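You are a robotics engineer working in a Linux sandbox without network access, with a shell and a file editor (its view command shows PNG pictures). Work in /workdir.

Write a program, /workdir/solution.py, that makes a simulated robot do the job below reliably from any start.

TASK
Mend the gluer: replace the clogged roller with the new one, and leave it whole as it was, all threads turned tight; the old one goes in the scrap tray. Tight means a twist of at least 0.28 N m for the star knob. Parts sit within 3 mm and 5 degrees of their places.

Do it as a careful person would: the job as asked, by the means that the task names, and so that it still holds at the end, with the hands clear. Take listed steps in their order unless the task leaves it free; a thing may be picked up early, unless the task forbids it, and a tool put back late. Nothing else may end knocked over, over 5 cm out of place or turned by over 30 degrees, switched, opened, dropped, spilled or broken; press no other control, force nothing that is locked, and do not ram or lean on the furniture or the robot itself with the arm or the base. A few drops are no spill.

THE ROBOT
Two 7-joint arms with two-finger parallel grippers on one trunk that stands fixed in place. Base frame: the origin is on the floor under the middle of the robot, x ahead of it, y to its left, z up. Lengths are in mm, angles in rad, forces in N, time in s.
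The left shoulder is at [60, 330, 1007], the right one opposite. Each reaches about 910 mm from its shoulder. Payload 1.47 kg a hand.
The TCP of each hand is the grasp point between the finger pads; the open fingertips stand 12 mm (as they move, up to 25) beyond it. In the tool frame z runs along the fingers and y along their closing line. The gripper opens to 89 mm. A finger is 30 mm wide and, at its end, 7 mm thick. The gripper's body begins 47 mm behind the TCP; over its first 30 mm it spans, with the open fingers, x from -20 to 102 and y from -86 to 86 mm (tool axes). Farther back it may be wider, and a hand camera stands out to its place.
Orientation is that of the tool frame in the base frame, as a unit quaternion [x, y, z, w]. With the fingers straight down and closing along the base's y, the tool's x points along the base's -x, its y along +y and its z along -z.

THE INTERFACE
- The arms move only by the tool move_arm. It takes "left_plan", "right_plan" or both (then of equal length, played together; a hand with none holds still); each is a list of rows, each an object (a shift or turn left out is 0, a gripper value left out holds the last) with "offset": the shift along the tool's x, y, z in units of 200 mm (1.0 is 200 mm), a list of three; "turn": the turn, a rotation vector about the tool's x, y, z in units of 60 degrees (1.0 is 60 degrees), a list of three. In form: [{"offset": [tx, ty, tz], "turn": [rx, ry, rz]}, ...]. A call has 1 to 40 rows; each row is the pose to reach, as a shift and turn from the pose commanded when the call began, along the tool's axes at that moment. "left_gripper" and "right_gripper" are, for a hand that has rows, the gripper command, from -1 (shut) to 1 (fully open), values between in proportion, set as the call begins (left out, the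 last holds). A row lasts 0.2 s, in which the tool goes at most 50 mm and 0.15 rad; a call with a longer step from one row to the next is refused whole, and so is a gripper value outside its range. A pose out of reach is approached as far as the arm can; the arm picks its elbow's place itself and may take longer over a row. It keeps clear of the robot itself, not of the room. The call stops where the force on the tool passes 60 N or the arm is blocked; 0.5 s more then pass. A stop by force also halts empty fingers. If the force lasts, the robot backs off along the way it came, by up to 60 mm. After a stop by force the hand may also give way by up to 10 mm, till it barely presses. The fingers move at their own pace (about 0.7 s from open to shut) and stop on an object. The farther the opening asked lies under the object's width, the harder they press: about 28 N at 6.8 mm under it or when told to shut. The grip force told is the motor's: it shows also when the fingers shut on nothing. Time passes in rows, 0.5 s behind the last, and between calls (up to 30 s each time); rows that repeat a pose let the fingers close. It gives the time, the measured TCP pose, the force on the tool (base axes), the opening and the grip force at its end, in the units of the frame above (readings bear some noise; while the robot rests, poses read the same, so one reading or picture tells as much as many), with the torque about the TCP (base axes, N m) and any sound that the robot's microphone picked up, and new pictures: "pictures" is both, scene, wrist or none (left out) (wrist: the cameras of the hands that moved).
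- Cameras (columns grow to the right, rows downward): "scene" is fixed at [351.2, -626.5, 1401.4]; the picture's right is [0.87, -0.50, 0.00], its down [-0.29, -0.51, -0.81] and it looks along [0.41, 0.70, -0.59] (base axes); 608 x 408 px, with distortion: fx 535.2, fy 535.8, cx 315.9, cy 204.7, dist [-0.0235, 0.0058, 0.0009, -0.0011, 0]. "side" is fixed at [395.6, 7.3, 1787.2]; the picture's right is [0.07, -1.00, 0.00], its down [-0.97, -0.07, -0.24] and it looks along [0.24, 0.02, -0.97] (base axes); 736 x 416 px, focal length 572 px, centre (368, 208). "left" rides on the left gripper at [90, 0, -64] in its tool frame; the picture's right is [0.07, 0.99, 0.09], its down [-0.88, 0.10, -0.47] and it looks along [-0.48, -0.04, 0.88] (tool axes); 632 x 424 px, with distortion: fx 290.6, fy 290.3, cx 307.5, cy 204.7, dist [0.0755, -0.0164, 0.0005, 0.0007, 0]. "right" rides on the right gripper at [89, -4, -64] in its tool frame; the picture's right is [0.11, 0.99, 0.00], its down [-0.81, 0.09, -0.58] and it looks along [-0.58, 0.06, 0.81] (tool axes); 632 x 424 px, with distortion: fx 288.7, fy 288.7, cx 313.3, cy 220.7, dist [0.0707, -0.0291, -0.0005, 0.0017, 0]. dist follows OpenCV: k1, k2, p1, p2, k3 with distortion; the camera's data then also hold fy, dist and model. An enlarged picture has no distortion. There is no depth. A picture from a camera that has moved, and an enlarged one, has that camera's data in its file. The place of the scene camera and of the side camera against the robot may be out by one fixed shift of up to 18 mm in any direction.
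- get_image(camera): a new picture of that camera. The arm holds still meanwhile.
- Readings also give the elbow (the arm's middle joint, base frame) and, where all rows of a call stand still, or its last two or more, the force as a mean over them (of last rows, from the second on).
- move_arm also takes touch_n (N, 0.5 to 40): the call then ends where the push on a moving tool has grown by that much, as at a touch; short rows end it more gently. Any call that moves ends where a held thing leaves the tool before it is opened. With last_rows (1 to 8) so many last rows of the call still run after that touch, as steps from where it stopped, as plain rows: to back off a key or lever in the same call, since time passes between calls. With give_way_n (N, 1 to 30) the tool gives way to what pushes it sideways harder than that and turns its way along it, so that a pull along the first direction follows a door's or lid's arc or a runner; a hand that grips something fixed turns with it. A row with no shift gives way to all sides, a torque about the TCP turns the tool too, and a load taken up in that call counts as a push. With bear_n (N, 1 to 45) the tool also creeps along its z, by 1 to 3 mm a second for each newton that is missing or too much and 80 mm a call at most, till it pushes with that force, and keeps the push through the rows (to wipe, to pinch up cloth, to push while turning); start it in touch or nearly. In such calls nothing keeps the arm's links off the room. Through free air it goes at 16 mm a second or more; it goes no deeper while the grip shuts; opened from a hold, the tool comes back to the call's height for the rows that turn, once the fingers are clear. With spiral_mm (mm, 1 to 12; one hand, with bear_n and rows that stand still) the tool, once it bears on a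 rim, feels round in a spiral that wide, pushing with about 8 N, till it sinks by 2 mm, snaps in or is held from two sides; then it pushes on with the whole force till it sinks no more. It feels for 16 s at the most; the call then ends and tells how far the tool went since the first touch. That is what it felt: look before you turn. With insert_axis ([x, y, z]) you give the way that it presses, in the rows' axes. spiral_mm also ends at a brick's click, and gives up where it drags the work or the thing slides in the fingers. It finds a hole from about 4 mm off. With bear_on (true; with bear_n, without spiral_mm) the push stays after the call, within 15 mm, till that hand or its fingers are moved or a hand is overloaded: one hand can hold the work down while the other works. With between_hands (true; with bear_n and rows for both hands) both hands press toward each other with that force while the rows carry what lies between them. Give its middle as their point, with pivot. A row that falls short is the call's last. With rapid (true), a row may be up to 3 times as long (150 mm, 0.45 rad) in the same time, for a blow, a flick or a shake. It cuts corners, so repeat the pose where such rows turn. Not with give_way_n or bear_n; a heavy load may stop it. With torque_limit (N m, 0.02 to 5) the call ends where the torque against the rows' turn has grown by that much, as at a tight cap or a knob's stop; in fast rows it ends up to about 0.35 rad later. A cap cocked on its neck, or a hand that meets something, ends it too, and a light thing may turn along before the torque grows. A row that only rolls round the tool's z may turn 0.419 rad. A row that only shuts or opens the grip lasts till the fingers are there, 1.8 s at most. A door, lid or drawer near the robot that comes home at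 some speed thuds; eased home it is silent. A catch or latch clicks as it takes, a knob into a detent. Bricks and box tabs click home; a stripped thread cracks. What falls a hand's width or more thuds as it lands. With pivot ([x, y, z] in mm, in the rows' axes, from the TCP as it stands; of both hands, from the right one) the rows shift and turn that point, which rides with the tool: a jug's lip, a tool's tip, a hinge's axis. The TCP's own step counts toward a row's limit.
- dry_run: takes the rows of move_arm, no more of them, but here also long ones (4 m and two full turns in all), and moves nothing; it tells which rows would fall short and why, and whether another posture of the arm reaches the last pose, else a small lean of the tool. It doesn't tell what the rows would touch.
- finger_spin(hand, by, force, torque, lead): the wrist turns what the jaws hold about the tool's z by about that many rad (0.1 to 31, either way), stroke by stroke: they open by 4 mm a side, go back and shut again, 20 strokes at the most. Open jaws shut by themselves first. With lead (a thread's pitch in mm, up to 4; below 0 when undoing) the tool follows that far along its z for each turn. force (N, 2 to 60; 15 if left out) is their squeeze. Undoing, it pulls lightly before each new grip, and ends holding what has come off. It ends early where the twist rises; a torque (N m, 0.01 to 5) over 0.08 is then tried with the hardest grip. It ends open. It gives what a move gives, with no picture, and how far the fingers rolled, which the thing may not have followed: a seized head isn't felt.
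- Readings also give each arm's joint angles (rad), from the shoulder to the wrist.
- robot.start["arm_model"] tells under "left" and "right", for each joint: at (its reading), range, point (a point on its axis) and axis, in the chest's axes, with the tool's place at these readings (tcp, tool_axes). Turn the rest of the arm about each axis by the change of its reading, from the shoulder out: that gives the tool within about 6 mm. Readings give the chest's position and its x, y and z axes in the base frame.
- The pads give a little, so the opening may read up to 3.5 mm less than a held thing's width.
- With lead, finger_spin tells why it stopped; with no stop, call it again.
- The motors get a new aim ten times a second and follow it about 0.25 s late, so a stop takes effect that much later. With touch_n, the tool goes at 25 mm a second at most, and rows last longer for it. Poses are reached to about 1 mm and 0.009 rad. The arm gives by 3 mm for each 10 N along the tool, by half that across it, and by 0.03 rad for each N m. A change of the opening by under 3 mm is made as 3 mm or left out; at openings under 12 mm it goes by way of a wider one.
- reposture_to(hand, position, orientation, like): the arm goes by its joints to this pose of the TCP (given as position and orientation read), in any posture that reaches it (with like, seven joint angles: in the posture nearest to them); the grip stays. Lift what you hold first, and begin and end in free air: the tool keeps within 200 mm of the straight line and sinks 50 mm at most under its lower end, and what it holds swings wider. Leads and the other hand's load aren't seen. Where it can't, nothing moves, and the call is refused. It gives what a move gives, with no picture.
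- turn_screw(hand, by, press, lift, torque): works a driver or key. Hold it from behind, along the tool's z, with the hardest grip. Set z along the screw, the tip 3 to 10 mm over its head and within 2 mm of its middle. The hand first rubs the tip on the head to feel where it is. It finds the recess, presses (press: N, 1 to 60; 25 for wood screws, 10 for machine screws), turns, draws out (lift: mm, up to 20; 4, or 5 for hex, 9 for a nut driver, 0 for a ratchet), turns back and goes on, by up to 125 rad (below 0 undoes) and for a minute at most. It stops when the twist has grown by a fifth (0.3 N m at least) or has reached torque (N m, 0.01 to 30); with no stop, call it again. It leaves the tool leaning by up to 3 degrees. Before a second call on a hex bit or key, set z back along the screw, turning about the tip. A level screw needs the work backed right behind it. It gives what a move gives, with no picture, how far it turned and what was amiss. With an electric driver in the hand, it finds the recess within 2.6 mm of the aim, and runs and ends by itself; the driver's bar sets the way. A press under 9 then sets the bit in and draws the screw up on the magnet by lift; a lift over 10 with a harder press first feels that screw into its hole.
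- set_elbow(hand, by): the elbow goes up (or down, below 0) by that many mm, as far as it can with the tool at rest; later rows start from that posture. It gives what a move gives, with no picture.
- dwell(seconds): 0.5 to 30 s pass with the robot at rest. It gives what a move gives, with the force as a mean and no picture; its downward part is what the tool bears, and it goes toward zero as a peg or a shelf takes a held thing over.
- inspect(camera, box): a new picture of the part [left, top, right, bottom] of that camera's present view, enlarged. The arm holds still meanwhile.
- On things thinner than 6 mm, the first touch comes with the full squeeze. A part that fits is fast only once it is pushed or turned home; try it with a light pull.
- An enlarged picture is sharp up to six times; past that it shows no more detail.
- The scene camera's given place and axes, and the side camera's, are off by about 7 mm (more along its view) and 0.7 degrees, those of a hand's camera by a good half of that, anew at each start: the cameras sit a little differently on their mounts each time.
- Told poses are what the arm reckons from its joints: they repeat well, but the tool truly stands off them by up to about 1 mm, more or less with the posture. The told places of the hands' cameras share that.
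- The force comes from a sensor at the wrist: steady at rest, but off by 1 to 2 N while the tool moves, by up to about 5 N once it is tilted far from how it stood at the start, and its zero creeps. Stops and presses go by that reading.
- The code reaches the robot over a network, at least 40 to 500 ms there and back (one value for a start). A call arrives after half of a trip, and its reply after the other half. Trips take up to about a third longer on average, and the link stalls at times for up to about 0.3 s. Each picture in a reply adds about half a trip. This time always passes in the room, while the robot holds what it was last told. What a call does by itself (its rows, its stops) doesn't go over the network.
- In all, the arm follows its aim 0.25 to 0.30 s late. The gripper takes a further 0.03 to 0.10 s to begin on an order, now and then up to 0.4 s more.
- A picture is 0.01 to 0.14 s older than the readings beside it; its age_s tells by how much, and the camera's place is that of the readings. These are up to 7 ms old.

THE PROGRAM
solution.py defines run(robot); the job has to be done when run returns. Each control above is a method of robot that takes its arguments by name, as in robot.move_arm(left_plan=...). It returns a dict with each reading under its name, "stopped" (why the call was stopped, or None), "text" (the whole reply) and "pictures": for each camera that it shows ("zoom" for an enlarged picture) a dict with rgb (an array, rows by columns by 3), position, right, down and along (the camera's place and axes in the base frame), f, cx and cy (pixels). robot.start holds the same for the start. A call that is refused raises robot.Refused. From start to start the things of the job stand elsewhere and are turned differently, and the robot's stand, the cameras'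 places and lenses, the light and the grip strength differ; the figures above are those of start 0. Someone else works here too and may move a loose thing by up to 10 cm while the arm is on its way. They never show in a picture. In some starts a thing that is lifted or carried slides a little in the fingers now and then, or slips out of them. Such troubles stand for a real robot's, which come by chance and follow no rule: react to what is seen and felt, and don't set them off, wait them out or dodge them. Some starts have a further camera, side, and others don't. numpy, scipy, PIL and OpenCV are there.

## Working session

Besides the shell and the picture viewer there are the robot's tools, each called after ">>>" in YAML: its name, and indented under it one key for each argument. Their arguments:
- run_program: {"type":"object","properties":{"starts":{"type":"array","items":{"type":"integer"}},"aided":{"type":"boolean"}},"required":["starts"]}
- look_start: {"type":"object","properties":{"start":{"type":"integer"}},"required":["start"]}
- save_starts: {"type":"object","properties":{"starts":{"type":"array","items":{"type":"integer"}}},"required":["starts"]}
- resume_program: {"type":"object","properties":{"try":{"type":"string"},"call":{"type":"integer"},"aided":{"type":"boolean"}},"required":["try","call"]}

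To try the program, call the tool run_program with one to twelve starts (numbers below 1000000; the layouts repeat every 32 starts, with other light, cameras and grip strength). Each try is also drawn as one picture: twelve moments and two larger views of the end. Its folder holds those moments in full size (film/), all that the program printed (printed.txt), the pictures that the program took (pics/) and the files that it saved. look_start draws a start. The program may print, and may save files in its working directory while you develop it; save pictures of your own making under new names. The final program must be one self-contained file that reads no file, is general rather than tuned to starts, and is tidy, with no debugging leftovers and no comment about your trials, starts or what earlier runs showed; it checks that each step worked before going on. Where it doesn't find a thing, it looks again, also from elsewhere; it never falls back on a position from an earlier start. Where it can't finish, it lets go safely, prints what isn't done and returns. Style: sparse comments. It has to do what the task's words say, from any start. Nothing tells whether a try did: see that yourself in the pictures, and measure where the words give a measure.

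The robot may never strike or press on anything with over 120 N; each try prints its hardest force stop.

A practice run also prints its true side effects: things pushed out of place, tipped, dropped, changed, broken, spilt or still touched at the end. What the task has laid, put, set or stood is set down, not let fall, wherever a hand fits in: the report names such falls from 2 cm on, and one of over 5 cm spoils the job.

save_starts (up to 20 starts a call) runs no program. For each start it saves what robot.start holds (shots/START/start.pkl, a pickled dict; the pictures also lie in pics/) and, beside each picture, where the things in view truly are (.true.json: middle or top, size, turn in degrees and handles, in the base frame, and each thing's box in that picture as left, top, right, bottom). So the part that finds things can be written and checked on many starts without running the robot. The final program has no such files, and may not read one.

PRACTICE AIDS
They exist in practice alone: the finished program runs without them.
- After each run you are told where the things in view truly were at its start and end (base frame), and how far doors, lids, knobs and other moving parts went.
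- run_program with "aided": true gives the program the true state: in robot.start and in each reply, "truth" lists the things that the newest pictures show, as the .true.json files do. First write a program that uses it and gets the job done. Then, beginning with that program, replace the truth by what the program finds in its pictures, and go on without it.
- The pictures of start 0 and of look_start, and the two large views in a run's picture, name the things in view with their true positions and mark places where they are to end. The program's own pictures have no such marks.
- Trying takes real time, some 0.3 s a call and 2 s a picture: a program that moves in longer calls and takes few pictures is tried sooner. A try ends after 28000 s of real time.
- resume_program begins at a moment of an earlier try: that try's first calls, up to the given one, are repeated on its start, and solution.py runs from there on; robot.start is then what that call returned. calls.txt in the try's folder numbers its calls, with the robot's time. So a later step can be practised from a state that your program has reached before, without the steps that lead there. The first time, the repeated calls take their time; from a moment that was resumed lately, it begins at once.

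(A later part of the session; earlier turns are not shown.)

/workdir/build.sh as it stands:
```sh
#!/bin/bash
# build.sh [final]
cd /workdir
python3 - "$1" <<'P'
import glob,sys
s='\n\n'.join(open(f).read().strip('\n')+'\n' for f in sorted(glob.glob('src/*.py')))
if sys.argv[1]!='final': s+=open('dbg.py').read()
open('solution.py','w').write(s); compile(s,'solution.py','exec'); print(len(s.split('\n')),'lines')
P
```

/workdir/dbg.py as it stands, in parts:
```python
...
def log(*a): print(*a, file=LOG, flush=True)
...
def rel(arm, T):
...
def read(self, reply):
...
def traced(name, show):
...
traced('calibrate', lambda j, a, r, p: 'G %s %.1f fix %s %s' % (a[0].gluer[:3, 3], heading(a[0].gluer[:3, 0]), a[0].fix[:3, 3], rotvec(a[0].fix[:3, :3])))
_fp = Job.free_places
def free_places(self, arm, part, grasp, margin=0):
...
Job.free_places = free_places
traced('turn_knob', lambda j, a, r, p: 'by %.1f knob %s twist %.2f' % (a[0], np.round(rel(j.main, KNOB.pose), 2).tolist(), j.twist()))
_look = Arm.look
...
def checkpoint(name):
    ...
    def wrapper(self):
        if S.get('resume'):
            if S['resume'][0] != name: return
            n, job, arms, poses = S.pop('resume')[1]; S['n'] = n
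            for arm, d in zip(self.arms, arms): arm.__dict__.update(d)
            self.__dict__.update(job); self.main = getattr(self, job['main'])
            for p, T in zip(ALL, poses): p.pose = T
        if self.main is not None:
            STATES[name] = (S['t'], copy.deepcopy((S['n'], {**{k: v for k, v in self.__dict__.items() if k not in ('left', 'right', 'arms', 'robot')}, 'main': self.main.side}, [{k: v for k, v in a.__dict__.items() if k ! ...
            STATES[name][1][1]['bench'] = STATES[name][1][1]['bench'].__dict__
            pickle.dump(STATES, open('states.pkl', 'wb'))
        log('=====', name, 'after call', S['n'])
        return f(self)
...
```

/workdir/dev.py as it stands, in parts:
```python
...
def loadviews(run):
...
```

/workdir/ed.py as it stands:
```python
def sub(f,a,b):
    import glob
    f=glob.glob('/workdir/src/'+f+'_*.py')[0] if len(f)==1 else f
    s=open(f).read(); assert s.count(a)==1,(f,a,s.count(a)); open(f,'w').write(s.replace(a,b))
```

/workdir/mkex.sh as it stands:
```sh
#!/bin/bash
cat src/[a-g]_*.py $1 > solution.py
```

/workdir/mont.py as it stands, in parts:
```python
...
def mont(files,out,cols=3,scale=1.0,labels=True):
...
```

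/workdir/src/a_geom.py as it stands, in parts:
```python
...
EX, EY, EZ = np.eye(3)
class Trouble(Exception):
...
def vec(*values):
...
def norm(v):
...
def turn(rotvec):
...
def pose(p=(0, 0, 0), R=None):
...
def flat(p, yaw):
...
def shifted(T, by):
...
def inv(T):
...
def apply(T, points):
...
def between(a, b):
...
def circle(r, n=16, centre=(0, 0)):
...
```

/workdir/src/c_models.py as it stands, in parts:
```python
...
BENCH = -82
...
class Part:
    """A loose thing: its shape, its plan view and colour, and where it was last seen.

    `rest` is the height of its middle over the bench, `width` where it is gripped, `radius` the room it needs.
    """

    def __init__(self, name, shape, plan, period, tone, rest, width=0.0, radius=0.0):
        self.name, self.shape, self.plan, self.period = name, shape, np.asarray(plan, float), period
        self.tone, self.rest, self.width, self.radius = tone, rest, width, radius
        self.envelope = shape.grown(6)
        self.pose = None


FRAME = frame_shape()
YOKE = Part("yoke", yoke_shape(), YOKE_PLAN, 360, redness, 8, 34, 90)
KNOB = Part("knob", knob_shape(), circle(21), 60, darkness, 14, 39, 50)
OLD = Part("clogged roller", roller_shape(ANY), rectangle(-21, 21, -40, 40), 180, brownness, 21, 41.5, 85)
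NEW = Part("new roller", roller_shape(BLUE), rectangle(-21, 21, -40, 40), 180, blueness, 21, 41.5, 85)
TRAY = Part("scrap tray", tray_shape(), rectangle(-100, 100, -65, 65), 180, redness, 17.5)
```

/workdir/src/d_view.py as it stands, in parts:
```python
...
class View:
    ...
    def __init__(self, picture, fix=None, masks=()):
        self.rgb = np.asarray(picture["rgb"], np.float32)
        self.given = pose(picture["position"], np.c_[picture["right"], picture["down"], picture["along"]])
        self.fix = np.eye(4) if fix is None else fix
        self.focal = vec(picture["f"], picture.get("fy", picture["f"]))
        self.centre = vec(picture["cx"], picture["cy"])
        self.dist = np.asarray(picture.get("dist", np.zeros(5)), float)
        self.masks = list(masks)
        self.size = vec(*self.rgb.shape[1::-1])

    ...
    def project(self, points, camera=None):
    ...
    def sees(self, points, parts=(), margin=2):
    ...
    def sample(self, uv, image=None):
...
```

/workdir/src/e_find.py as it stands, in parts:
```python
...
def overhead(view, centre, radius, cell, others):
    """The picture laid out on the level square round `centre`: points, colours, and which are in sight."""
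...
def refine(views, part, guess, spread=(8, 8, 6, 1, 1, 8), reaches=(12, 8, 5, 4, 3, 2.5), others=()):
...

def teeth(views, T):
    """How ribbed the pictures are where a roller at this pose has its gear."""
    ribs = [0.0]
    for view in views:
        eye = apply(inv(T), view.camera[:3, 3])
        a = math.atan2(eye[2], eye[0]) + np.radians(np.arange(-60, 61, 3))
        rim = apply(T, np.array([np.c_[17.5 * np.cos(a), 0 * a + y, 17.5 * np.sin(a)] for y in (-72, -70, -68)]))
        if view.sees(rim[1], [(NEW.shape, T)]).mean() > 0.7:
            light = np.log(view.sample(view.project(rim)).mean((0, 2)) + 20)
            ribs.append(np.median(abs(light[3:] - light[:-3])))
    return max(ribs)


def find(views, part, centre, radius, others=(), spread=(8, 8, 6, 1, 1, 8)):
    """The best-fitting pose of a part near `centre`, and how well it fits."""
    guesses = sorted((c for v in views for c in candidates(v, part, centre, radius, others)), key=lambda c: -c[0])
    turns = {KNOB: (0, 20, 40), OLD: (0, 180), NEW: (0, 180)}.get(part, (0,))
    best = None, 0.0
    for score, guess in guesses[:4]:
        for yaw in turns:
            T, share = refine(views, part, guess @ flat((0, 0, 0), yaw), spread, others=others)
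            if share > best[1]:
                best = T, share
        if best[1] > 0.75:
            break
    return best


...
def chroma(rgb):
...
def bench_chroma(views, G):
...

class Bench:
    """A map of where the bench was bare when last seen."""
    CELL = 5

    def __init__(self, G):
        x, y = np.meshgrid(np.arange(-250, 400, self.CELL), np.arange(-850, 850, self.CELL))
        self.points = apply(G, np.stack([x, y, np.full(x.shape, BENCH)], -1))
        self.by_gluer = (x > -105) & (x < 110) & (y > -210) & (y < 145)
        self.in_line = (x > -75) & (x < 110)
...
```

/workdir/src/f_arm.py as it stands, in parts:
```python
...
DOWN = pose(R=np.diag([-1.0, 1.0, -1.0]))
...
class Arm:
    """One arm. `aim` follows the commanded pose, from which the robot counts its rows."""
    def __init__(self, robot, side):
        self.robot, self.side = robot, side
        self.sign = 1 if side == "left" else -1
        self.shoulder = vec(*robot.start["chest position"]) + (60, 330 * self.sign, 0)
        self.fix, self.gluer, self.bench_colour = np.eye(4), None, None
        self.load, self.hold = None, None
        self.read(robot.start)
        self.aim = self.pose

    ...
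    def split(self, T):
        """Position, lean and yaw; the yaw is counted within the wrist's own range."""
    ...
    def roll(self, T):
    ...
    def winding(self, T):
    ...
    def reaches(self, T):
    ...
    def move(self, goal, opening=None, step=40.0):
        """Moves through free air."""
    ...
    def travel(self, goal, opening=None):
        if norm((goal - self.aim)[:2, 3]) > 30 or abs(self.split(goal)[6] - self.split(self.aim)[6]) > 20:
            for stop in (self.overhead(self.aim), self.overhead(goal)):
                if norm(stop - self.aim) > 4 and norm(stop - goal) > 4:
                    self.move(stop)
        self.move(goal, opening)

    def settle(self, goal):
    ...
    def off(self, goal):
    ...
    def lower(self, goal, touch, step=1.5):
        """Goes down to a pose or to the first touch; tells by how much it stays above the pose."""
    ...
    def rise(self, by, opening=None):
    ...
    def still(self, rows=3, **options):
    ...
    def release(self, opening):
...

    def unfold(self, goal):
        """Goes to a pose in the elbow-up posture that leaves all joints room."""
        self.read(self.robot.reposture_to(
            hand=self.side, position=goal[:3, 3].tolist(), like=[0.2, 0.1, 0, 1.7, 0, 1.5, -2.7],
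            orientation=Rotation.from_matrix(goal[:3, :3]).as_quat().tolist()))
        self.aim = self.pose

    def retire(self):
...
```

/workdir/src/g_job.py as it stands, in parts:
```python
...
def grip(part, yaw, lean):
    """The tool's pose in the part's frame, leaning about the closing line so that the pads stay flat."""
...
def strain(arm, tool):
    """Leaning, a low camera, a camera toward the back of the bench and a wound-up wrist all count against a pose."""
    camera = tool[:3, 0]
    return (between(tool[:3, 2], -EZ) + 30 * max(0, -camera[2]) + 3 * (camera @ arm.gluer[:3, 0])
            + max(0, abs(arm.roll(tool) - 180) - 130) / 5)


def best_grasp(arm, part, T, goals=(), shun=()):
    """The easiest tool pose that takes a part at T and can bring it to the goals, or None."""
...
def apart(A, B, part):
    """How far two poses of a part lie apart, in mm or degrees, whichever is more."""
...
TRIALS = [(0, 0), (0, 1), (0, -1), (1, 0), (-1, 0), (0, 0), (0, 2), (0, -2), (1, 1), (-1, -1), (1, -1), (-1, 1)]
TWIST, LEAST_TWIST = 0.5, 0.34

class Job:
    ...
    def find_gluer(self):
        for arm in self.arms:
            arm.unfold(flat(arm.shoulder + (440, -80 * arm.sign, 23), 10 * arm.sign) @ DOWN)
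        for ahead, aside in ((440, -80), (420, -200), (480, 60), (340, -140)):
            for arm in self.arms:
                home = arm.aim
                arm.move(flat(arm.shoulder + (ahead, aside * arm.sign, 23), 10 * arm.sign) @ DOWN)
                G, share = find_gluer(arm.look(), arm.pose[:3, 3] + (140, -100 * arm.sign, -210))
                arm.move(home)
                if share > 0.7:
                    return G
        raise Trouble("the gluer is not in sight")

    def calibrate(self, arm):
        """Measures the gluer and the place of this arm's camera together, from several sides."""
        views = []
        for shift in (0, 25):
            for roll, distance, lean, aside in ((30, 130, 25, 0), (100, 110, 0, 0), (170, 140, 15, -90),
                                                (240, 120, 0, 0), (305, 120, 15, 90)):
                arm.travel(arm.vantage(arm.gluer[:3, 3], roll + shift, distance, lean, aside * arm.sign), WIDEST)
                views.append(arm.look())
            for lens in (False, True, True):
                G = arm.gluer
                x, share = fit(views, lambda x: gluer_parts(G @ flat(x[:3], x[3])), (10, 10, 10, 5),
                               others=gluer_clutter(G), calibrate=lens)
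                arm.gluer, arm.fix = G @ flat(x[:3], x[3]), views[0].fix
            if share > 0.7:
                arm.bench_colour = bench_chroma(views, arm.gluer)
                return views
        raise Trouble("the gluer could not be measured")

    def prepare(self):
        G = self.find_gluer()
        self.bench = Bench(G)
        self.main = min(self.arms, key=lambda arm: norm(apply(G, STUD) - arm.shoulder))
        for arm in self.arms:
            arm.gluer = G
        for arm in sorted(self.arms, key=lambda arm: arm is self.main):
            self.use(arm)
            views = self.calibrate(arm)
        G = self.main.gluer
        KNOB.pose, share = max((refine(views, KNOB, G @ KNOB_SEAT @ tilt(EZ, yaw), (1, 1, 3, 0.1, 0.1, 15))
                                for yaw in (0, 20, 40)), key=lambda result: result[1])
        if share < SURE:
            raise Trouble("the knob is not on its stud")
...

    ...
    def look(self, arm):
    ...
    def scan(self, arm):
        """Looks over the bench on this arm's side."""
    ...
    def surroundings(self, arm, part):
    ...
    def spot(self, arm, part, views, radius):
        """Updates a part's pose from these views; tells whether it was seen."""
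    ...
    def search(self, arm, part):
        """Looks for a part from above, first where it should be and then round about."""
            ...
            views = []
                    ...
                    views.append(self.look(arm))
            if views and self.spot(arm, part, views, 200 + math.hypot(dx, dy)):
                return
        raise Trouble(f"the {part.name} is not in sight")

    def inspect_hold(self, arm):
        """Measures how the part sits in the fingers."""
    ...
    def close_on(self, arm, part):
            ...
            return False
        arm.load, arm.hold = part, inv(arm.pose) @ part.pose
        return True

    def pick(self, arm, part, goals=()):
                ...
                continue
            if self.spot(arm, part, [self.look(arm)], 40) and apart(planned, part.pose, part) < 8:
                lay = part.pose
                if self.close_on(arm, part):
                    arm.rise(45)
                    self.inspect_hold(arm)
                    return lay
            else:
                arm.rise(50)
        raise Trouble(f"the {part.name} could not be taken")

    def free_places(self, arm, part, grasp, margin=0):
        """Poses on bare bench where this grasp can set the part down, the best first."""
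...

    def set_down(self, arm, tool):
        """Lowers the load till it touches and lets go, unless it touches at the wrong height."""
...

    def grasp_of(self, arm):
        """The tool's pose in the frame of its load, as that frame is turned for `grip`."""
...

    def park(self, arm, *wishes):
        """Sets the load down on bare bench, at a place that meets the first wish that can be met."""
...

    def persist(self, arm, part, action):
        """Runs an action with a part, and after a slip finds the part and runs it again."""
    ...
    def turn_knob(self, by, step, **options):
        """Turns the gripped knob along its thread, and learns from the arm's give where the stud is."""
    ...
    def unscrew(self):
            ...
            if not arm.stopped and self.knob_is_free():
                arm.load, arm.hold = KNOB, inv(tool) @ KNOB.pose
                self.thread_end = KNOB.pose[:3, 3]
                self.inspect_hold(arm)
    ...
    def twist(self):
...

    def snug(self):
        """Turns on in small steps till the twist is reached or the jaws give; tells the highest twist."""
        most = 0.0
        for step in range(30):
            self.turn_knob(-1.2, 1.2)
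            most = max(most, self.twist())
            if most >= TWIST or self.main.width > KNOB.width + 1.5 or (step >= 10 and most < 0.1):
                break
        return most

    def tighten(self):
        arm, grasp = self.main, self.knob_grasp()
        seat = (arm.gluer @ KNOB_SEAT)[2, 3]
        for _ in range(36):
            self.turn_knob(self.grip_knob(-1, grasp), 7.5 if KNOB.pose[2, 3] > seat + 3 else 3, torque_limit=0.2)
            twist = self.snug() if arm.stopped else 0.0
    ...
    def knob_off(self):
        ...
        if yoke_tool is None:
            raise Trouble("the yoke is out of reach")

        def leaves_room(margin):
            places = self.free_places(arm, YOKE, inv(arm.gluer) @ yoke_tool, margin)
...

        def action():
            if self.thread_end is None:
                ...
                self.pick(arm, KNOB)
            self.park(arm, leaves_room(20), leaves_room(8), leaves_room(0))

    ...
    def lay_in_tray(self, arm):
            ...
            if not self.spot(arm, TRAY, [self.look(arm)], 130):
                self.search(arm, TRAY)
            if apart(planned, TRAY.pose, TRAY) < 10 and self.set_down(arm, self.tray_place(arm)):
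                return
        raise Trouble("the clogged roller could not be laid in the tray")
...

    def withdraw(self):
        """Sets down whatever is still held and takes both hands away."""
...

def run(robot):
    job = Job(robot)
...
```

```bash
cd /workdir; cut -c1-220 runs/020_start2/log.txt
```

```text
22 -163.2 39.6 [0.84 0.57 0.57 0.14 0.52 0.07] mean 0.45 [(-161.0, 845.0)]
20 -161.7 39.2 [-0.38 -0.03  0.05  0.04 -0.18 -0.02] mean -0.09 [(-162.0, 845.0)]
18 -160.0 39.2 [-0.64 -0.25 -0.14 -0.11 -0.07 -0.09] mean -0.22 [(-161.0, 845.0)]
16 -158.0 39.6 [-0.61 -0.19 -0.15 -0.14 -0.24 -0.19] mean -0.25 [(-160.0, 845.0)]
14 -155.9 39.6 [-0.5  -0.33 -0.27 -0.25 -0.14 -0.1 ] mean -0.27 [(-158.0, 845.0)]
12 -153.9 39.2 [-0.32 -0.2  -0.14 -0.16 -0.12 -0.17] mean -0.19 [(-156.0, 845.0)]
10 -152.0 39.2 [-0.32 -0.11 -0.08 -0.08 -0.09 -0.01] mean -0.11 [(-153.0, 845.0)]
8 -150.0 39.2 [-0.26 -0.09 -0.14 -0.04 -0.15 -0.08] mean -0.13 [(-151.0, 845.0)]
6 -147.8 39.2 [-0.22 -0.07 -0.12  0.04 -0.12  0.06] mean -0.07 [(-149.0, 845.0)]
4 -145.7 39.2 [-0.14  0.02 -0.1   0.1  -0.1   0.05] mean -0.03 [(-146.0, 845.0)]
2 -143.7 39.2 [-0.11  0.01  0.   -0.07  0.08 -0.06] mean -0.03 [(-144.0, 845.0)]
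0 -141.6 39.2 [-0.08  0.06  0.02 -0.05  0.    0.07] mean 0.00 [(-142.0, 845.0)]
-4 -137.8 39.2 [ 0.01  0.06  0.03 -0.01  0.06  0.08] mean 0.04 [(-138.0, 845.0)]
-8 -133.8 39.2 [0.01 0.02 0.02 0.01 0.01 0.01] mean 0.01 [(-134.0, 845.0)]
-12 -129.8 39.2 [0.   0.01 0.02 0.01 0.   0.  ] mean 0.01 [(-130.0, 845.0)]
-20 -121.4 39.2 [0.01 0.02 0.01 0.02 0.02 0.02] mean 0.02 [(-122.0, 845.0)]
-30 -111.8 39.2 [0.   0.02 0.02 0.02 0.02 0.02] mean 0.02 [(-112.0, 845.0)]
0 -141.8 39.2 [ 0.16 -0.04  0.1   0.1  -0.01  0.01] mean 0.05 [(-142.0, 845.0)]
10 -151.8 39.2 [ 0.01  0.23  0.01  0.07  0.28 -0.04] mean 0.09 [(-151.0, 845.0)]
20 -161.4 39.6 [0.74 0.61 0.11 0.48 0.01 0.48] mean 0.41 [(-160.0, 845.0)]
```

```bash
cd /workdir
python3 - <<'E'
from ed import sub
# --- bench
s=open('src/e_find.py').read()
a=s.index('def teeth('); b=s.index('def find(')
s=s[:a]+s[b:]
a=s.index('class Bench:')
s=s[:a]+'''HAND = np.array([(x, y, -47) for x in (-20, 20) for y in (-80, -45, 45, 80)]
                + [(x, y, -47) for x in (60, 105) for y in (-25, 25)])


class Bench:
    """A map of where the bench was bare when last seen."""
    CELL, CORNER = 5, vec(-250, -850)

    def __init__(self, G):
        x, y = np.meshgrid(np.arange(self.CORNER[0], 400, self.CELL), np.arange(self.CORNER[1], 850, self.CELL))
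        self.gluer, self.points = G, apply(G, np.stack([x, y, np.full(x.shape, BENCH)], -1))
        self.by_gluer = (x > -105) & (x < 110) & (y > -210) & (y < 145)
        self.places = self.points[(x > -95) & (x < 130) & (x % 15 == 0) & (y % 15 == 0)]
        self.bare, self.votes, self.room = np.zeros(x.shape, bool), np.zeros(x.shape, int), np.zeros(x.shape)

    def update(self, view, colour):
        eye = view.camera[:3, 3] - self.points
        seen = eye[..., 2] > 0.45 * np.linalg.norm(eye, axis=2)
        seen[seen] = view.sees(self.points[seen], margin=6)
        rgb = cv2.GaussianBlur(view.rgb, (0, 0), 1.5) + 4
        tint = cv2.GaussianBlur(chroma(rgb), (0, 0), 1.5)
        change = cv2.morphologyEx(np.dstack([np.log(rgb[..., 1]), tint]), cv2.MORPH_GRADIENT, np.ones((5, 5)))
        plain = (change < (0.16, 0.035, 0.05)).all(2) & (rgb[..., 1] > 45)
        plain &= np.linalg.norm(tint - colour, axis=2) < np.where(rgb.max(2) > 245, 0.25, 0.11)
        bare = view.sample(view.project(self.points), plain.astype(np.float32)) > 0.5
        self.votes[seen] = np.clip(self.votes + 2 * bare - 1, -1, 2)[seen]
        self.bare[seen] = (bare & (self.votes > 0))[seen]
        self.measure()

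    def measure(self):
        """Finds for each cell the distance to the nearest thing, edge or place not yet seen."""
        taken = np.pad(~self.bare, 1, constant_values=True).astype(np.uint8)
        _, labels, stats, _ = cv2.connectedComponentsWithStats(taken)
        taken[stats[labels, cv2.CC_STAT_AREA] <= 4] = 0
        room = cv2.distanceTransform(1 - taken, cv2.DIST_L2, 5)[1:-1, 1:-1] * self.CELL
        _, labels = cv2.connectedComponents((room > 9).astype(np.uint8))
        self.room = room * (np.isin(labels, labels[self.by_gluer]) & (labels > 0))

    def cells(self, points):
        index = np.round((apply(inv(self.gluer), points)[..., :2] - self.CORNER) / self.CELL).astype(int)
        return np.clip(index[..., 1], 0, len(self.bare) - 1), np.clip(index[..., 0], 0, len(self.bare[0]) - 1)

    def clearance(self, points):
        return self.room[self.cells(points)].min(-1)

    def occupy(self, points):
        taken = np.zeros(self.bare.shape, np.uint8)
        cv2.fillConvexPoly(taken, cv2.convexHull(np.c_[self.cells(points)[::-1]].astype(np.int32)), 1)
        self.bare = self.bare & (taken == 0)
        self.measure()

    def crowds(self, tool):
        """Whether the hand's body would meet the gluer or stand over something at the back of the bench."""
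        points = apply(tool, HAND)
        x, y, z = apply(inv(self.gluer), points).T
        behind = (x > 95 + 0.35 * (z - BENCH)) & (self.room[self.cells(points)] < 5)
        return bool((behind | (abs(x) < 72) & (abs(y) < 82) & (z < 22)).any())
'''
open('src/e_find.py','w').write(s)
# --- parts
sub('c','''    `rest` is the height of its middle over the bench, `width` where it is gripped, `radius` the room it needs.
''','''    `rest` is the height of its middle over the bench and `width` its width where it is gripped.
''')
sub('c','rest, width=0.0, radius=0.0):','rest, width=0.0):')
sub('c','self.tone, self.rest, self.width, self.radius = tone, rest, width, radius','self.tone, self.rest, self.width = tone, rest, width')
sub('c','8, 34, 90)','8, 34)'); sub('c','14, 39, 50)','14, 39)'); sub('c','brownness, 21, 41.5, 85)','brownness, 21, 41.5)'); sub('c','blueness, 21, 41.5, 85)','blueness, 21, 41)')
# --- arm
sub('f','''        self.fix, self.gluer, self.bench_colour = np.eye(4), None, None
        self.load, self.hold = None, None
''','''        self.fix = np.eye(4)
        self.gluer = self.bench = self.bench_colour = self.load = self.hold = self.origin = None
''')
sub('f','''                if norm(stop - self.aim) > 4 and norm(stop - goal) > 4:
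                    self.move(stop)
        self.move(goal, opening)
''','''                if norm(stop - self.aim) > 1:
                    self.move(stop, opening if norm(stop - goal) < 1 else None)
            if self.off(stop) > 8:
                self.move(self.folded())
                self.unfold()
                self.move(stop)
        if self.off(goal) > 1.5 or opening is not None and abs(opening - self.width) > 3:
            self.move(goal, opening)
''')
sub('f','''    def unfold(self, goal):
        """Goes to a pose in the elbow-up posture that leaves all joints room."""
''','''    def folded(self, ahead=440, aside=-80):
        return flat(self.shoulder + (ahead, aside * self.sign, 23), 10 * self.sign) @ DOWN

    def unfold(self):
        """Takes the elbow-up posture that leaves all joints room."""
        goal = self.folded()
''')
# --- job
sub('g','''    """Leaning, a low camera, a camera toward the back of the bench and a wound-up wrist all count against a pose."""
    camera = tool[:3, 0]
    return (between(tool[:3, 2], -EZ) + 30 * max(0, -camera[2]) + 3 * (camera @ arm.gluer[:3, 0])
            + max(0, abs(arm.roll(tool) - 180) - 130) / 5)
''','''    """Leaning, a low camera, things close to the hand and a wound-up wrist all count against a pose."""
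    camera = tool[:3, 0]
    return (between(tool[:3, 2], -EZ) + 30 * max(0, -camera[2]) + 3 * (camera @ arm.gluer[:3, 0])
            + 60 * arm.bench.crowds(tool) + max(0, abs(arm.roll(tool) - 180) - 130) / 5)


def footprint(part, grasp):
    """Points round a part and the opened fingers, in the part's frame."""
    tips = [(x, side * (part.width / 2 + 22), 0) for x in (-15, 0, 15) for side in (-1, 1)]
    return np.r_[part.shape.edges[::5, :3], apply(grasp, tips)]


def free_place(arm, bench, part, grasp, wish=lambda T: True):
    """The best pose on bare bench at which this grasp can set a part down, or None."""
    points = bench.places[np.linalg.norm((bench.places - arm.shoulder)[:, :2], axis=1) < 780] + part.rest * EZ
    yaws = range(0, 360, 15)
    spare = np.array([bench.clearance(points[:, None] + footprint(part, grasp) @ turn(yaw * EZ).T) for yaw in yaws])
    cost = np.linalg.norm(points - arm.gluer[:3, 3], axis=1) / 12 - 2 * np.minimum(spare, 35)
    options = []
    for i, k in sorted(np.argwhere(spare > 9).tolist(), key=lambda index: cost[tuple(index)]):
        T = flat(points[k], yaws[i])
        if arm.reaches(T @ grasp) and not arm.bench.crowds(T @ grasp) and wish(T):
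            options.append((cost[i, k] + strain(arm, T @ grasp) + arm.winding(T @ grasp) / 20, T))
        if len(options) >= 60:
            break
    return min(options, key=lambda option: option[0])[1] if options else None
''')
sub('g','''            arm.unfold(flat(arm.shoulder + (440, -80 * arm.sign, 23), 10 * arm.sign) @ DOWN)
''','''            arm.unfold()
''')
sub('g','''                home = arm.aim
                arm.move(flat(arm.shoulder + (ahead, aside * arm.sign, 23), 10 * arm.sign) @ DOWN)
''','''                arm.move(arm.folded(ahead, aside))
''')
sub('g','''                arm.move(home)
''','''                arm.move(arm.folded())
''')
sub('g','''            arm.gluer = G
''','''            arm.gluer, arm.bench = G, self.bench
''')
s=open('src/g_job.py').read()
a=s.index('    def free_places('); b=s.index('    def set_down(')
s=s[:a]+s[b:]
a=s.index('    def park('); b=s.index('    def persist(')
s=s[:a]+'''    def park(self, arm, wish=lambda T: True, reserved=None):
        """Sets the load down on bare bench, if it can at a place that meets the wish and spares the reserved one."""
        part = arm.load
        for attempt in range(6):
            bench = copy.copy(self.bench)
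            if reserved is not None and attempt < 3:
                bench.occupy(reserved)
            place = free_place(arm, bench, part, self.grasp_of(arm), wish if attempt < 4 else lambda T: True)
            if place is None:
                self.scan(arm)
                continue
            arm.travel(arm.overhead(place @ self.grasp_of(arm)))
            self.inspect_hold(arm)
            area = apply(place, footprint(part, self.grasp_of(arm)))
            if self.bench.clearance(area) > 4:
                done = self.set_down(arm, place @ self.grasp_of(arm))
                self.bench.occupy(area)
                if done:
                    return
        raise Trouble(f"there is no free place for the {part.name}")

'''+s[b:]
a=s.index('        def leaves_room('); b=s.index('        def action():',a)
s=s[:a]+'''        grasp = inv(arm.gluer) @ yoke_tool
        yoke_place = free_place(arm, self.bench, YOKE, grasp)

'''+s[b:]
a=s.index('    def snug('); b=s.index('    def tighten(')
s=s[:a]+'''    def snug(self):
        """Turns on in small steps till the twist is reached or the jaws give; tells the highest lasting twist."""
        most = peak = 0.0
        for step in range(25):
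            self.turn_knob(-2.5, 2.5)
            readings = [self.twist()]
            while len(readings) < 5 and (len(readings) < 2 or max(readings) > LEAST_TWIST):
                self.main.still(1)
                readings.append(self.twist())
            most, peak = max(most, sum(readings) / 5), max(peak, *readings)
            if most >= TWIST or self.main.width > KNOB.width + 1.8 or (step >= 6 and peak < 0.15):
                break
        return most

'''+s[b:]
a=s.index('    def withdraw('); b=s.index('def run(')
s=s[:a]+'''    def give_back(self, arm):
        """Lets go of the load only once it rests on something where it was taken."""
        arm.travel(arm.overhead(arm.origin))
        arm.lower(shifted(arm.origin, -25 * EZ), 3, 2.5)
        arm.release(arm.width + 16)

    def withdraw(self):
        """Sets down whatever is still held and takes both hands away."""
        for arm in sorted(self.arms, key=lambda arm: arm.load is None):
            for action in (lambda: arm.load and self.park(arm), lambda: arm.load and self.give_back(arm),
                           lambda: arm.load or arm.release(max(55, arm.width)),
                           lambda: arm.gluer is None or arm.retire()):
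                try:
                    action()
                except (Trouble, arm.robot.Refused) as trouble:
                    print(f"While withdrawing: {trouble}.")


'''+s[b:]
open('src/g_job.py','w').write(s)
sub('g','''            raise Trouble("the yoke is out of reach")

        grasp''','''            raise Trouble("the yoke is out of reach")
        grasp''')
sub('g','self.park(arm, leaves_room(20), leaves_room(8), leaves_room(0))','self.park(arm, reserved=None if yoke_place is None else apply(yoke_place, footprint(YOKE, grasp)))')
sub('g','TWIST, LEAST_TWIST = 0.5, 0.34','TWIST, LEAST_TWIST = 0.43, 0.32')
sub('g','''        arm.load, arm.hold = part, inv(arm.pose) @ part.pose
''','''        arm.load, arm.hold, arm.origin = part, inv(arm.pose) @ part.pose, arm.pose
''')
sub('g','''                arm.load, arm.hold = KNOB, inv(tool) @ KNOB.pose
''','''                arm.load, arm.hold, arm.origin = KNOB, inv(tool) @ KNOB.pose, tool
''')
sub('g','''            if self.spot(arm, part, [self.look(arm)], 40) and apart(planned, part.pose, part) < 8:
                lay = part.pose
                if self.close_on(arm, part):
                    arm.rise(45)
                    self.inspect_hold(arm)
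                    return lay
            else:
                arm.rise(50)
''','''            seen, share = refine([self.look(arm)], part, planned, others=self.surroundings(arm, part))
            if share < 0.45 or apart(planned, seen, part) > 8:
                arm.rise(50)
            elif self.close_on(arm, part):
                arm.rise(45)
                self.inspect_hold(arm)
                return planned
''')
sub('g','''        self.search(arm, TRAY)
        self.search(arm, OLD)
        ends''','''        if not self.spot(arm, TRAY, self.search(arm, OLD), 130):
            self.search(arm, TRAY)
        ends''')
sub('g','''200 + math.hypot(dx, dy)):
                return
''','''200 + math.hypot(dx, dy)):
                return views
''')
s=open('dbg.py').read()
a=s.index('_fp = Job'); b=s.index("traced('turn_knob'")
s=s[:a]+'''_fp = free_place
def free_place(arm, bench, part, grasp, *a):
    t = time.process_time(); r = _fp(arm, bench, part, grasp, *a)
    log('      >> place', part.name, None if r is None else (rel(arm, r), bench.clearance(apply(r, footprint(part, grasp)))), 'cpu %.1f' % (time.process_time() - t)); return r
'''+s[b:]
s=s.replace("if k != 'robot'}","if k not in ('robot', 'bench')}").replace("for arm, d in zip(self.arms, arms): arm.__dict__.update(d)","for arm, d in zip(self.arms, arms): arm.__dict__.update(d); arm.bench = job['bench']")
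open('dbg.py','w').write(s)
E
cat > t15.py <<'E'
from dev import *
class R: pass
def mkarm(s,side,G,bench):
    r=R(); r.start=pickle.load(open(f'shots/{s%32}/start.pkl','rb')); a=Arm(r,side); a.gluer=G; a.bench=bench; return a
def benchpic(B,polys=()):
    im=np.dstack([np.clip(B.room*4,0,200)+55*B.bare]*3).astype(np.uint8); im=cv2.resize(im,None,fx=3,fy=3,interpolation=0)
    for P in polys:
        for r,c in zip(*B.cells(P)): cv2.circle(im,(int(c*3+1),int(r*3+1)),1,(0,0,255),-1)
    return cv2.rotate(im[::-1],cv2.ROTATE_90_COUNTERCLOCKWISE)
if __name__=='__main__':
  ims=[]
  for run in sys.argv[1:]:
    V=[d for d in loadviews(run) if 'scan<prep' in d['who'] or 'calibrate' in d['who']]; side=V[-1]['side']; G=V[-1]['G']
    cal=[d['view'] for d in V if d['side']==side and 'calibrate' in d['who']]
    for v in cal: v.fix=V[-1]['fix']
    col=bench_chroma(cal,G); B=Bench(G)
    for d in V:
        if 'scan' in d['who']: B.update(d['view'],col)
    arm=mkarm(int(run.split('start')[1]),side,G,B); t=time.time()
    g=inv(G)@best_grasp(arm,YOKE,G); Y=free_place(arm,B,YOKE,g); B2=copy.copy(B); A=apply(Y,footprint(YOKE,g)); B2.occupy(A)
    gk=grip(KNOB,0,0); K=free_place(arm,B2,KNOB,gk); print(run,(inv(G)@Y)[:3,3],(inv(G)@K)[:3,3],time.time()-t)
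    ims.append(benchpic(B,[A,apply(K,footprint(KNOB,gk))]))
  mont(ims,'v/a.png',1,1)
E
python3 t15.py 018_start0 017_start1 018_start2
```

```text
018_start0 [-15. 495. -74.] [  0. 600. -68.] 0.2228984832763672
017_start1 [  0. 510. -74.] [-60. 195. -68.] 0.2203974723815918Traceback (most recent call last):
  File "/workdir/t15.py", line 20, in <module>
    g=inv(G)@best_grasp(arm,YOKE,G); Y=free_place(arm,B,YOKE,g); B2=copy.copy(B); A=apply(Y,footprint(YOKE,g)); B2.occupy(A)
                                                                                    ~~~~~^^^^^^^^^^^^^^^^^^^^^
  File "/workdir/src/a_geom.py", line 75, in apply
    return np.asarray(points, float) @ T[:3, :3].T + T[:3, 3]
                                       ~^^^^^^^^
TypeError: 'NoneType' object is not subscriptable
```

View /workdir/v/a.png

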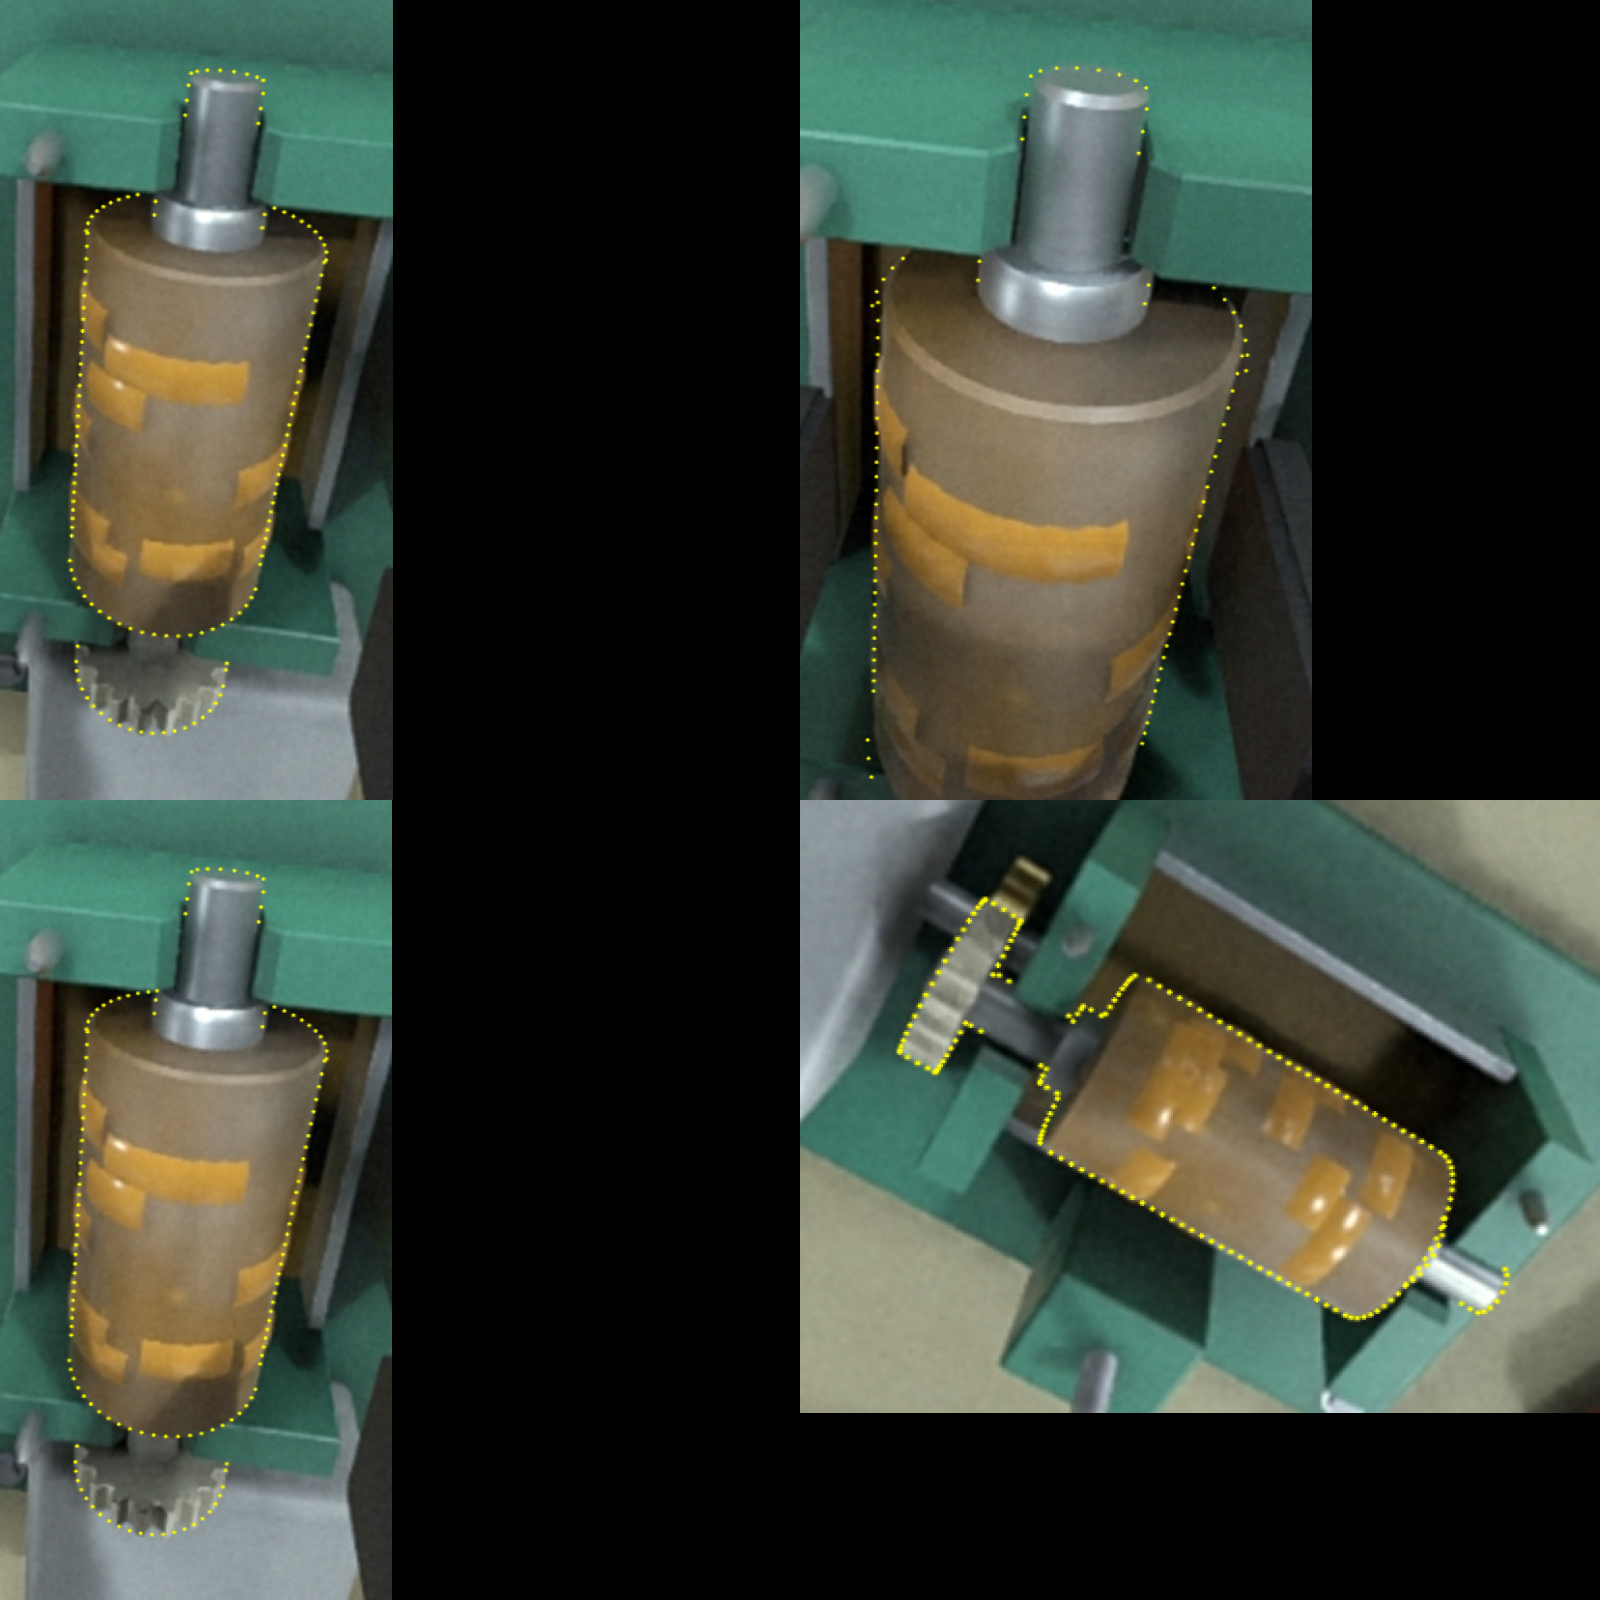

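```bash
cd /workdir && python3 - <<'E'
s=open('t15.py').read()
s=s.replace("Y=free_place(arm,B,YOKE,g); B2","Y=free_place(arm,B,YOKE,g); Y=G if Y is None else Y; B2").replace("K=free_place(arm,B2,KNOB,gk);","K=free_place(arm,B2,KNOB,gk); K=G if K is None else K;").replace("mont(ims,'v/a.png',1,1)","mont(ims,'v/a.png',2,0.6)")
open('t15.py','w').write(s)
E
rm v/a.png; python3 t15.py 018_start0 017_start1 018_start2; grep -n 'places\|scan<' runs/018_start2/log.txt | cut -c1-80 | head -20
```

```text
018_start0 [-15. 495. -74.] [  0. 600. -68.] 0.20796751976013184
017_start1 [  0. 510. -74.] [-60. 195. -68.] 0.21059489250183105
018_start2 [0. 0. 0.] [0. 0. 0.] 0.14923453330993652
31: 28   62.3 l travel<scan<prepare                  [ -1.7 227.3 162. ] r132 l2
32: 29   63.6 l travel<scan<prepare                  [  0.1 259.6 167.5] r110 l0
33: 30   64.4 l look<scan<prepare                    [  0.  259.6 167.5] r110 l0
34: 31   66.6 l travel<scan<prepare                  [  0.6 519.4 168.1] r130 l0
35: 32   67.5 l look<scan<prepare                    [  0.6 520.  167.3] r130 l0
36: 33   70.7 l travel<scan<prepare                  [  1.1 520.1 168. ] r50 l0 
37: 34   71.6 l look<scan<prepare                    [  0.9 520.2 167.5] r50 l0 
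150:      >> places yoke margin 20 0 cpu 0.0
151:      >> places yoke margin 8 18 cpu 0.1
152:      >> places yoke margin 0 22 cpu 0.1
153:      >> places knob margin 0 75 cpu 0.4
176:      >> places yoke margin 0 2 cpu 0.0
```

View /workdir/v/a.png

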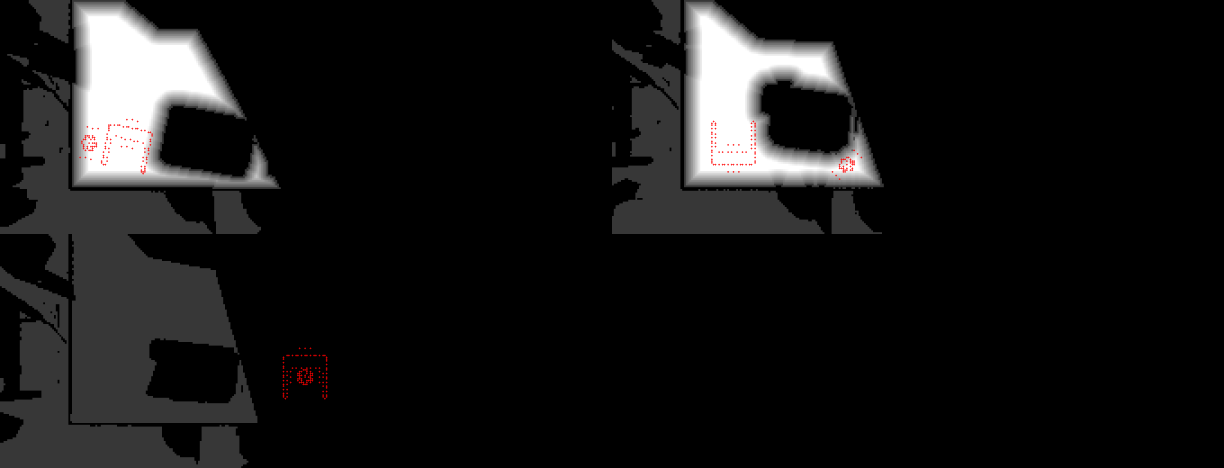

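```bash
cd /workdir && python3 - <<'E'
from ed import sub
sub('e','self.by_gluer = (x > -105) & (x < 110) & (y > -210) & (y < 145)','self.by_gluer = (abs(x) < 100) & (abs(y) < 400)')
sub('g','''                arm.bench_colour = bench_chroma(views, arm.gluer)
''','''                arm.bench_colour = bench_chroma(views, arm.gluer)
                for view in views:
                    self.bench.update(view, arm.bench_colour)
''')
sub('t15.py',"if 'scan' in d['who']: B.update","if d['side']==side: B.update")
E
python3 t15.py 018_start0 017_start1 018_start2; ./build.sh
```

```text
018_start0 [-15. 495. -74.] [105. 150. -68.] 0.21681666374206543
017_start1 [  0. 510. -74.] [-60. 180. -68.] 0.21880650520324707
018_start2 [ 30. 540. -74.] [-75. 165. -68.] 0.21194219589233398
1411 lines
```

>>> run_program:
  starts: [3,4,9,13,17,25]
  aided: true

```text
start 3: the program ran to its end; ended at 874 s after 377 calls; force stops 0; side effects: none; picture: runs/021_start3/film.png
truly, at the start (base frame, mm): roller middle [744.0, -255.0, 768.0], turned -138.0 degrees; bearing yoke middle [652.0, -1.0, 818.0], turned -86.0 degrees; star knob middle [694.0, 2.0, 841.0], turned -175.0 degrees; clogged roller middle [631.0, -7.0, 802.0], turned -86.0 degrees; cem scrap top [635.0, 266.0, 740.0], turned -121.0 degrees
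truly, at the end (base frame, mm): roller middle [632.0, -8.0, 802.0], turned -86.0 degrees; bearing yoke middle [652.0, -1.0, 818.0], turned -86.0 degrees; star knob middle [694.0, 2.0, 840.0], turned 69.0 degrees; clogged roller middle [632.0, 262.0, 761.0], turned -121.0 degrees; cem scrap top [635.0, 266.0, 740.0], turned -121.0 degrees; scrap tray middle [635.0, 266.0, 753.0], turned -121.0 degrees; roller cradle middle [744.0, -255.0, 754.0], turned -138.0 degrees
The knob is tight at 0.45 N m.
The gluer is mended.

start 4: the program ran to its end; ended at 464 s after 189 calls; force stops 0; side effects: none; picture: runs/021_start4/film.png
truly, at the start (base frame, mm): roller middle [742.0, -137.0, 768.0], turned -60.0 degrees; bearing yoke middle [620.0, 174.0, 818.0], turned -84.0 degrees; star knob middle [662.0, 179.0, 840.0], turned -84.0 degrees; clogged roller middle [600.0, 167.0, 802.0], turned -84.0 degrees; cem scrap top [600.0, 486.0, 740.0], turned -91.0 degrees; scrap tray middle [600.0, 486.0, 754.0], turned -91.0 degrees
truly, at the end (base frame, mm): roller middle [742.0, -137.0, 768.0], turned -60.0 degrees; bearing yoke middle [620.0, 174.0, 818.0], turned -84.0 degrees; star knob middle [610.0, 646.0, 750.0], turned 150.0 degrees; clogged roller middle [600.0, 167.0, 802.0], turned -84.0 degrees; cem scrap top [600.0, 486.0, 740.0], turned -91.0 degrees; scrap tray middle [600.0, 486.0, 754.0], turned -91.0 degrees
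Stopped: there is no free place for the knob. Not done: take the knob off, take the yoke off, scrap the clogged roller, fit the new roller, put the yoke back, turn the knob tight, check the gluer.
While withdrawing: the knob slipped out of the fingers.

start 9: the program ran to its end; ended at 475 s after 212 calls; force stops 0; side effects: none; picture: runs/021_start9/film.png
truly, at the start (base frame, mm): roller middle [659.0, -281.0, 763.0], turned -147.0 degrees; bearing yoke middle [627.0, -23.0, 817.0], turned -95.0 degrees; star knob middle [668.0, -27.0, 840.0], turned -125.0 degrees; clogged roller middle [605.0, -26.0, 801.0], turned -95.0 degrees; cem scrap top [683.0, 249.0, 739.0], turned -128.0 degrees; roller cradle middle [641.0, -286.0, 753.0], turned -82.0 degrees; scrap tray middle [683.0, 249.0, 752.0], turned -128.0 degrees
truly, at the end (base frame, mm): roller middle [659.0, -281.0, 763.0], turned -147.0 degrees; bearing yoke middle [627.0, -23.0, 817.0], turned -95.0 degrees; star knob middle [668.0, -27.0, 846.0], turned -33.0 degrees; clogged roller middle [605.0, -26.0, 801.0], turned -95.0 degrees; cem scrap top [683.0, 249.0, 739.0], turned -128.0 degrees; roller cradle middle [641.0, -286.0, 753.0], turned -82.0 degrees; scrap tray middle [683.0, 249.0, 752.0], turned -128.0 degrees
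Stopped: there is no free place for the knob. Not done: take the knob off, take the yoke off, scrap the clogged roller, fit the new roller, put the yoke back, turn the knob tight, check the gluer.
While withdrawing: there is no free place for the knob.

start 13: the program ran to its end; ended at 851 s after 348 calls; force stops 0; side effects: none; picture: runs/021_start13/film.png
truly, at the start (base frame, mm): roller middle [739.0, -153.0, 765.0], turned -47.0 degrees; bearing yoke middle [696.0, 123.0, 818.0], turned -89.0 degrees; star knob middle [738.0, 124.0, 842.0], turned -54.0 degrees; clogged roller middle [675.0, 117.0, 802.0], turned -89.0 degrees; cem scrap top [743.0, 348.0, 740.0], turned -89.0 degrees
truly, at the end (base frame, mm): roller middle [675.0, 117.0, 802.0], turned -89.0 degrees; bearing yoke middle [696.0, 123.0, 818.0], turned -88.0 degrees; star knob middle [738.0, 124.0, 840.0], turned 144.0 degrees; clogged roller middle [744.0, 343.0, 761.0], turned -89.0 degrees; cem scrap top [743.0, 348.0, 740.0], turned -89.0 degrees; scrap tray middle [743.0, 348.0, 754.0], turned -89.0 degrees
The knob is tight at 0.54 N m.
The gluer is mended.

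start 17: the program ran to its end; ended at 877 s after 369 calls; force stops 0; side effects: none; picture: runs/021_start17/film.png
truly, at the start (base frame, mm): roller middle [753.0, -404.0, 768.0], turned -174.0 degrees; bearing yoke middle [683.0, -52.0, 822.0], turned -92.0 degrees; star knob middle [725.0, -53.0, 844.0], turned -92.0 degrees; clogged roller middle [661.0, -56.0, 806.0], turned -92.0 degrees; cem scrap top [758.0, 222.0, 744.0], turned -68.0 degrees; scrap tray middle [758.0, 222.0, 757.0], turned -68.0 degrees
truly, at the end (base frame, mm): roller middle [662.0, -56.0, 806.0], turned -92.0 degrees; bearing yoke middle [683.0, -52.0, 822.0], turned -92.0 degrees; star knob middle [725.0, -53.0, 844.0], turned -121.0 degrees; clogged roller middle [759.0, 218.0, 765.0], turned -68.0 degrees; cem scrap top [758.0, 222.0, 744.0], turned -68.0 degrees; roller cradle middle [762.0, -408.0, 758.0], turned -46.0 degrees; scrap tray middle [758.0, 222.0, 757.0], turned -68.0 degrees
The knob is tight at 0.44 N m.
The gluer is mended.

start 25: the program ran to its end; ended at 841 s after 364 calls; force stops 0; side effects: none; picture: runs/021_start25/film.png
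truly, at the start (base frame, mm): roller middle [794.0, -59.0, 759.0], turned 48.0 degrees; bearing yoke middle [645.0, 171.0, 813.0], turned -86.0 degrees; star knob middle [687.0, 174.0, 837.0], turned 145.0 degrees; clogged roller middle [625.0, 165.0, 797.0], turned -86.0 degrees; cem scrap top [727.0, 444.0, 735.0], turned -74.0 degrees
truly, at the end (base frame, mm): roller middle [625.0, 166.0, 797.0], turned -86.0 degrees; bearing yoke middle [645.0, 172.0, 813.0], turned -87.0 degrees; star knob middle [687.0, 174.0, 835.0], turned -31.0 degrees; clogged roller middle [728.0, 439.0, 756.0], turned -74.0 degrees; scrap tray middle [727.0, 445.0, 749.0], turned -74.0 degrees
The knob is tight at 0.45 N m.
The gluer is mended.
```

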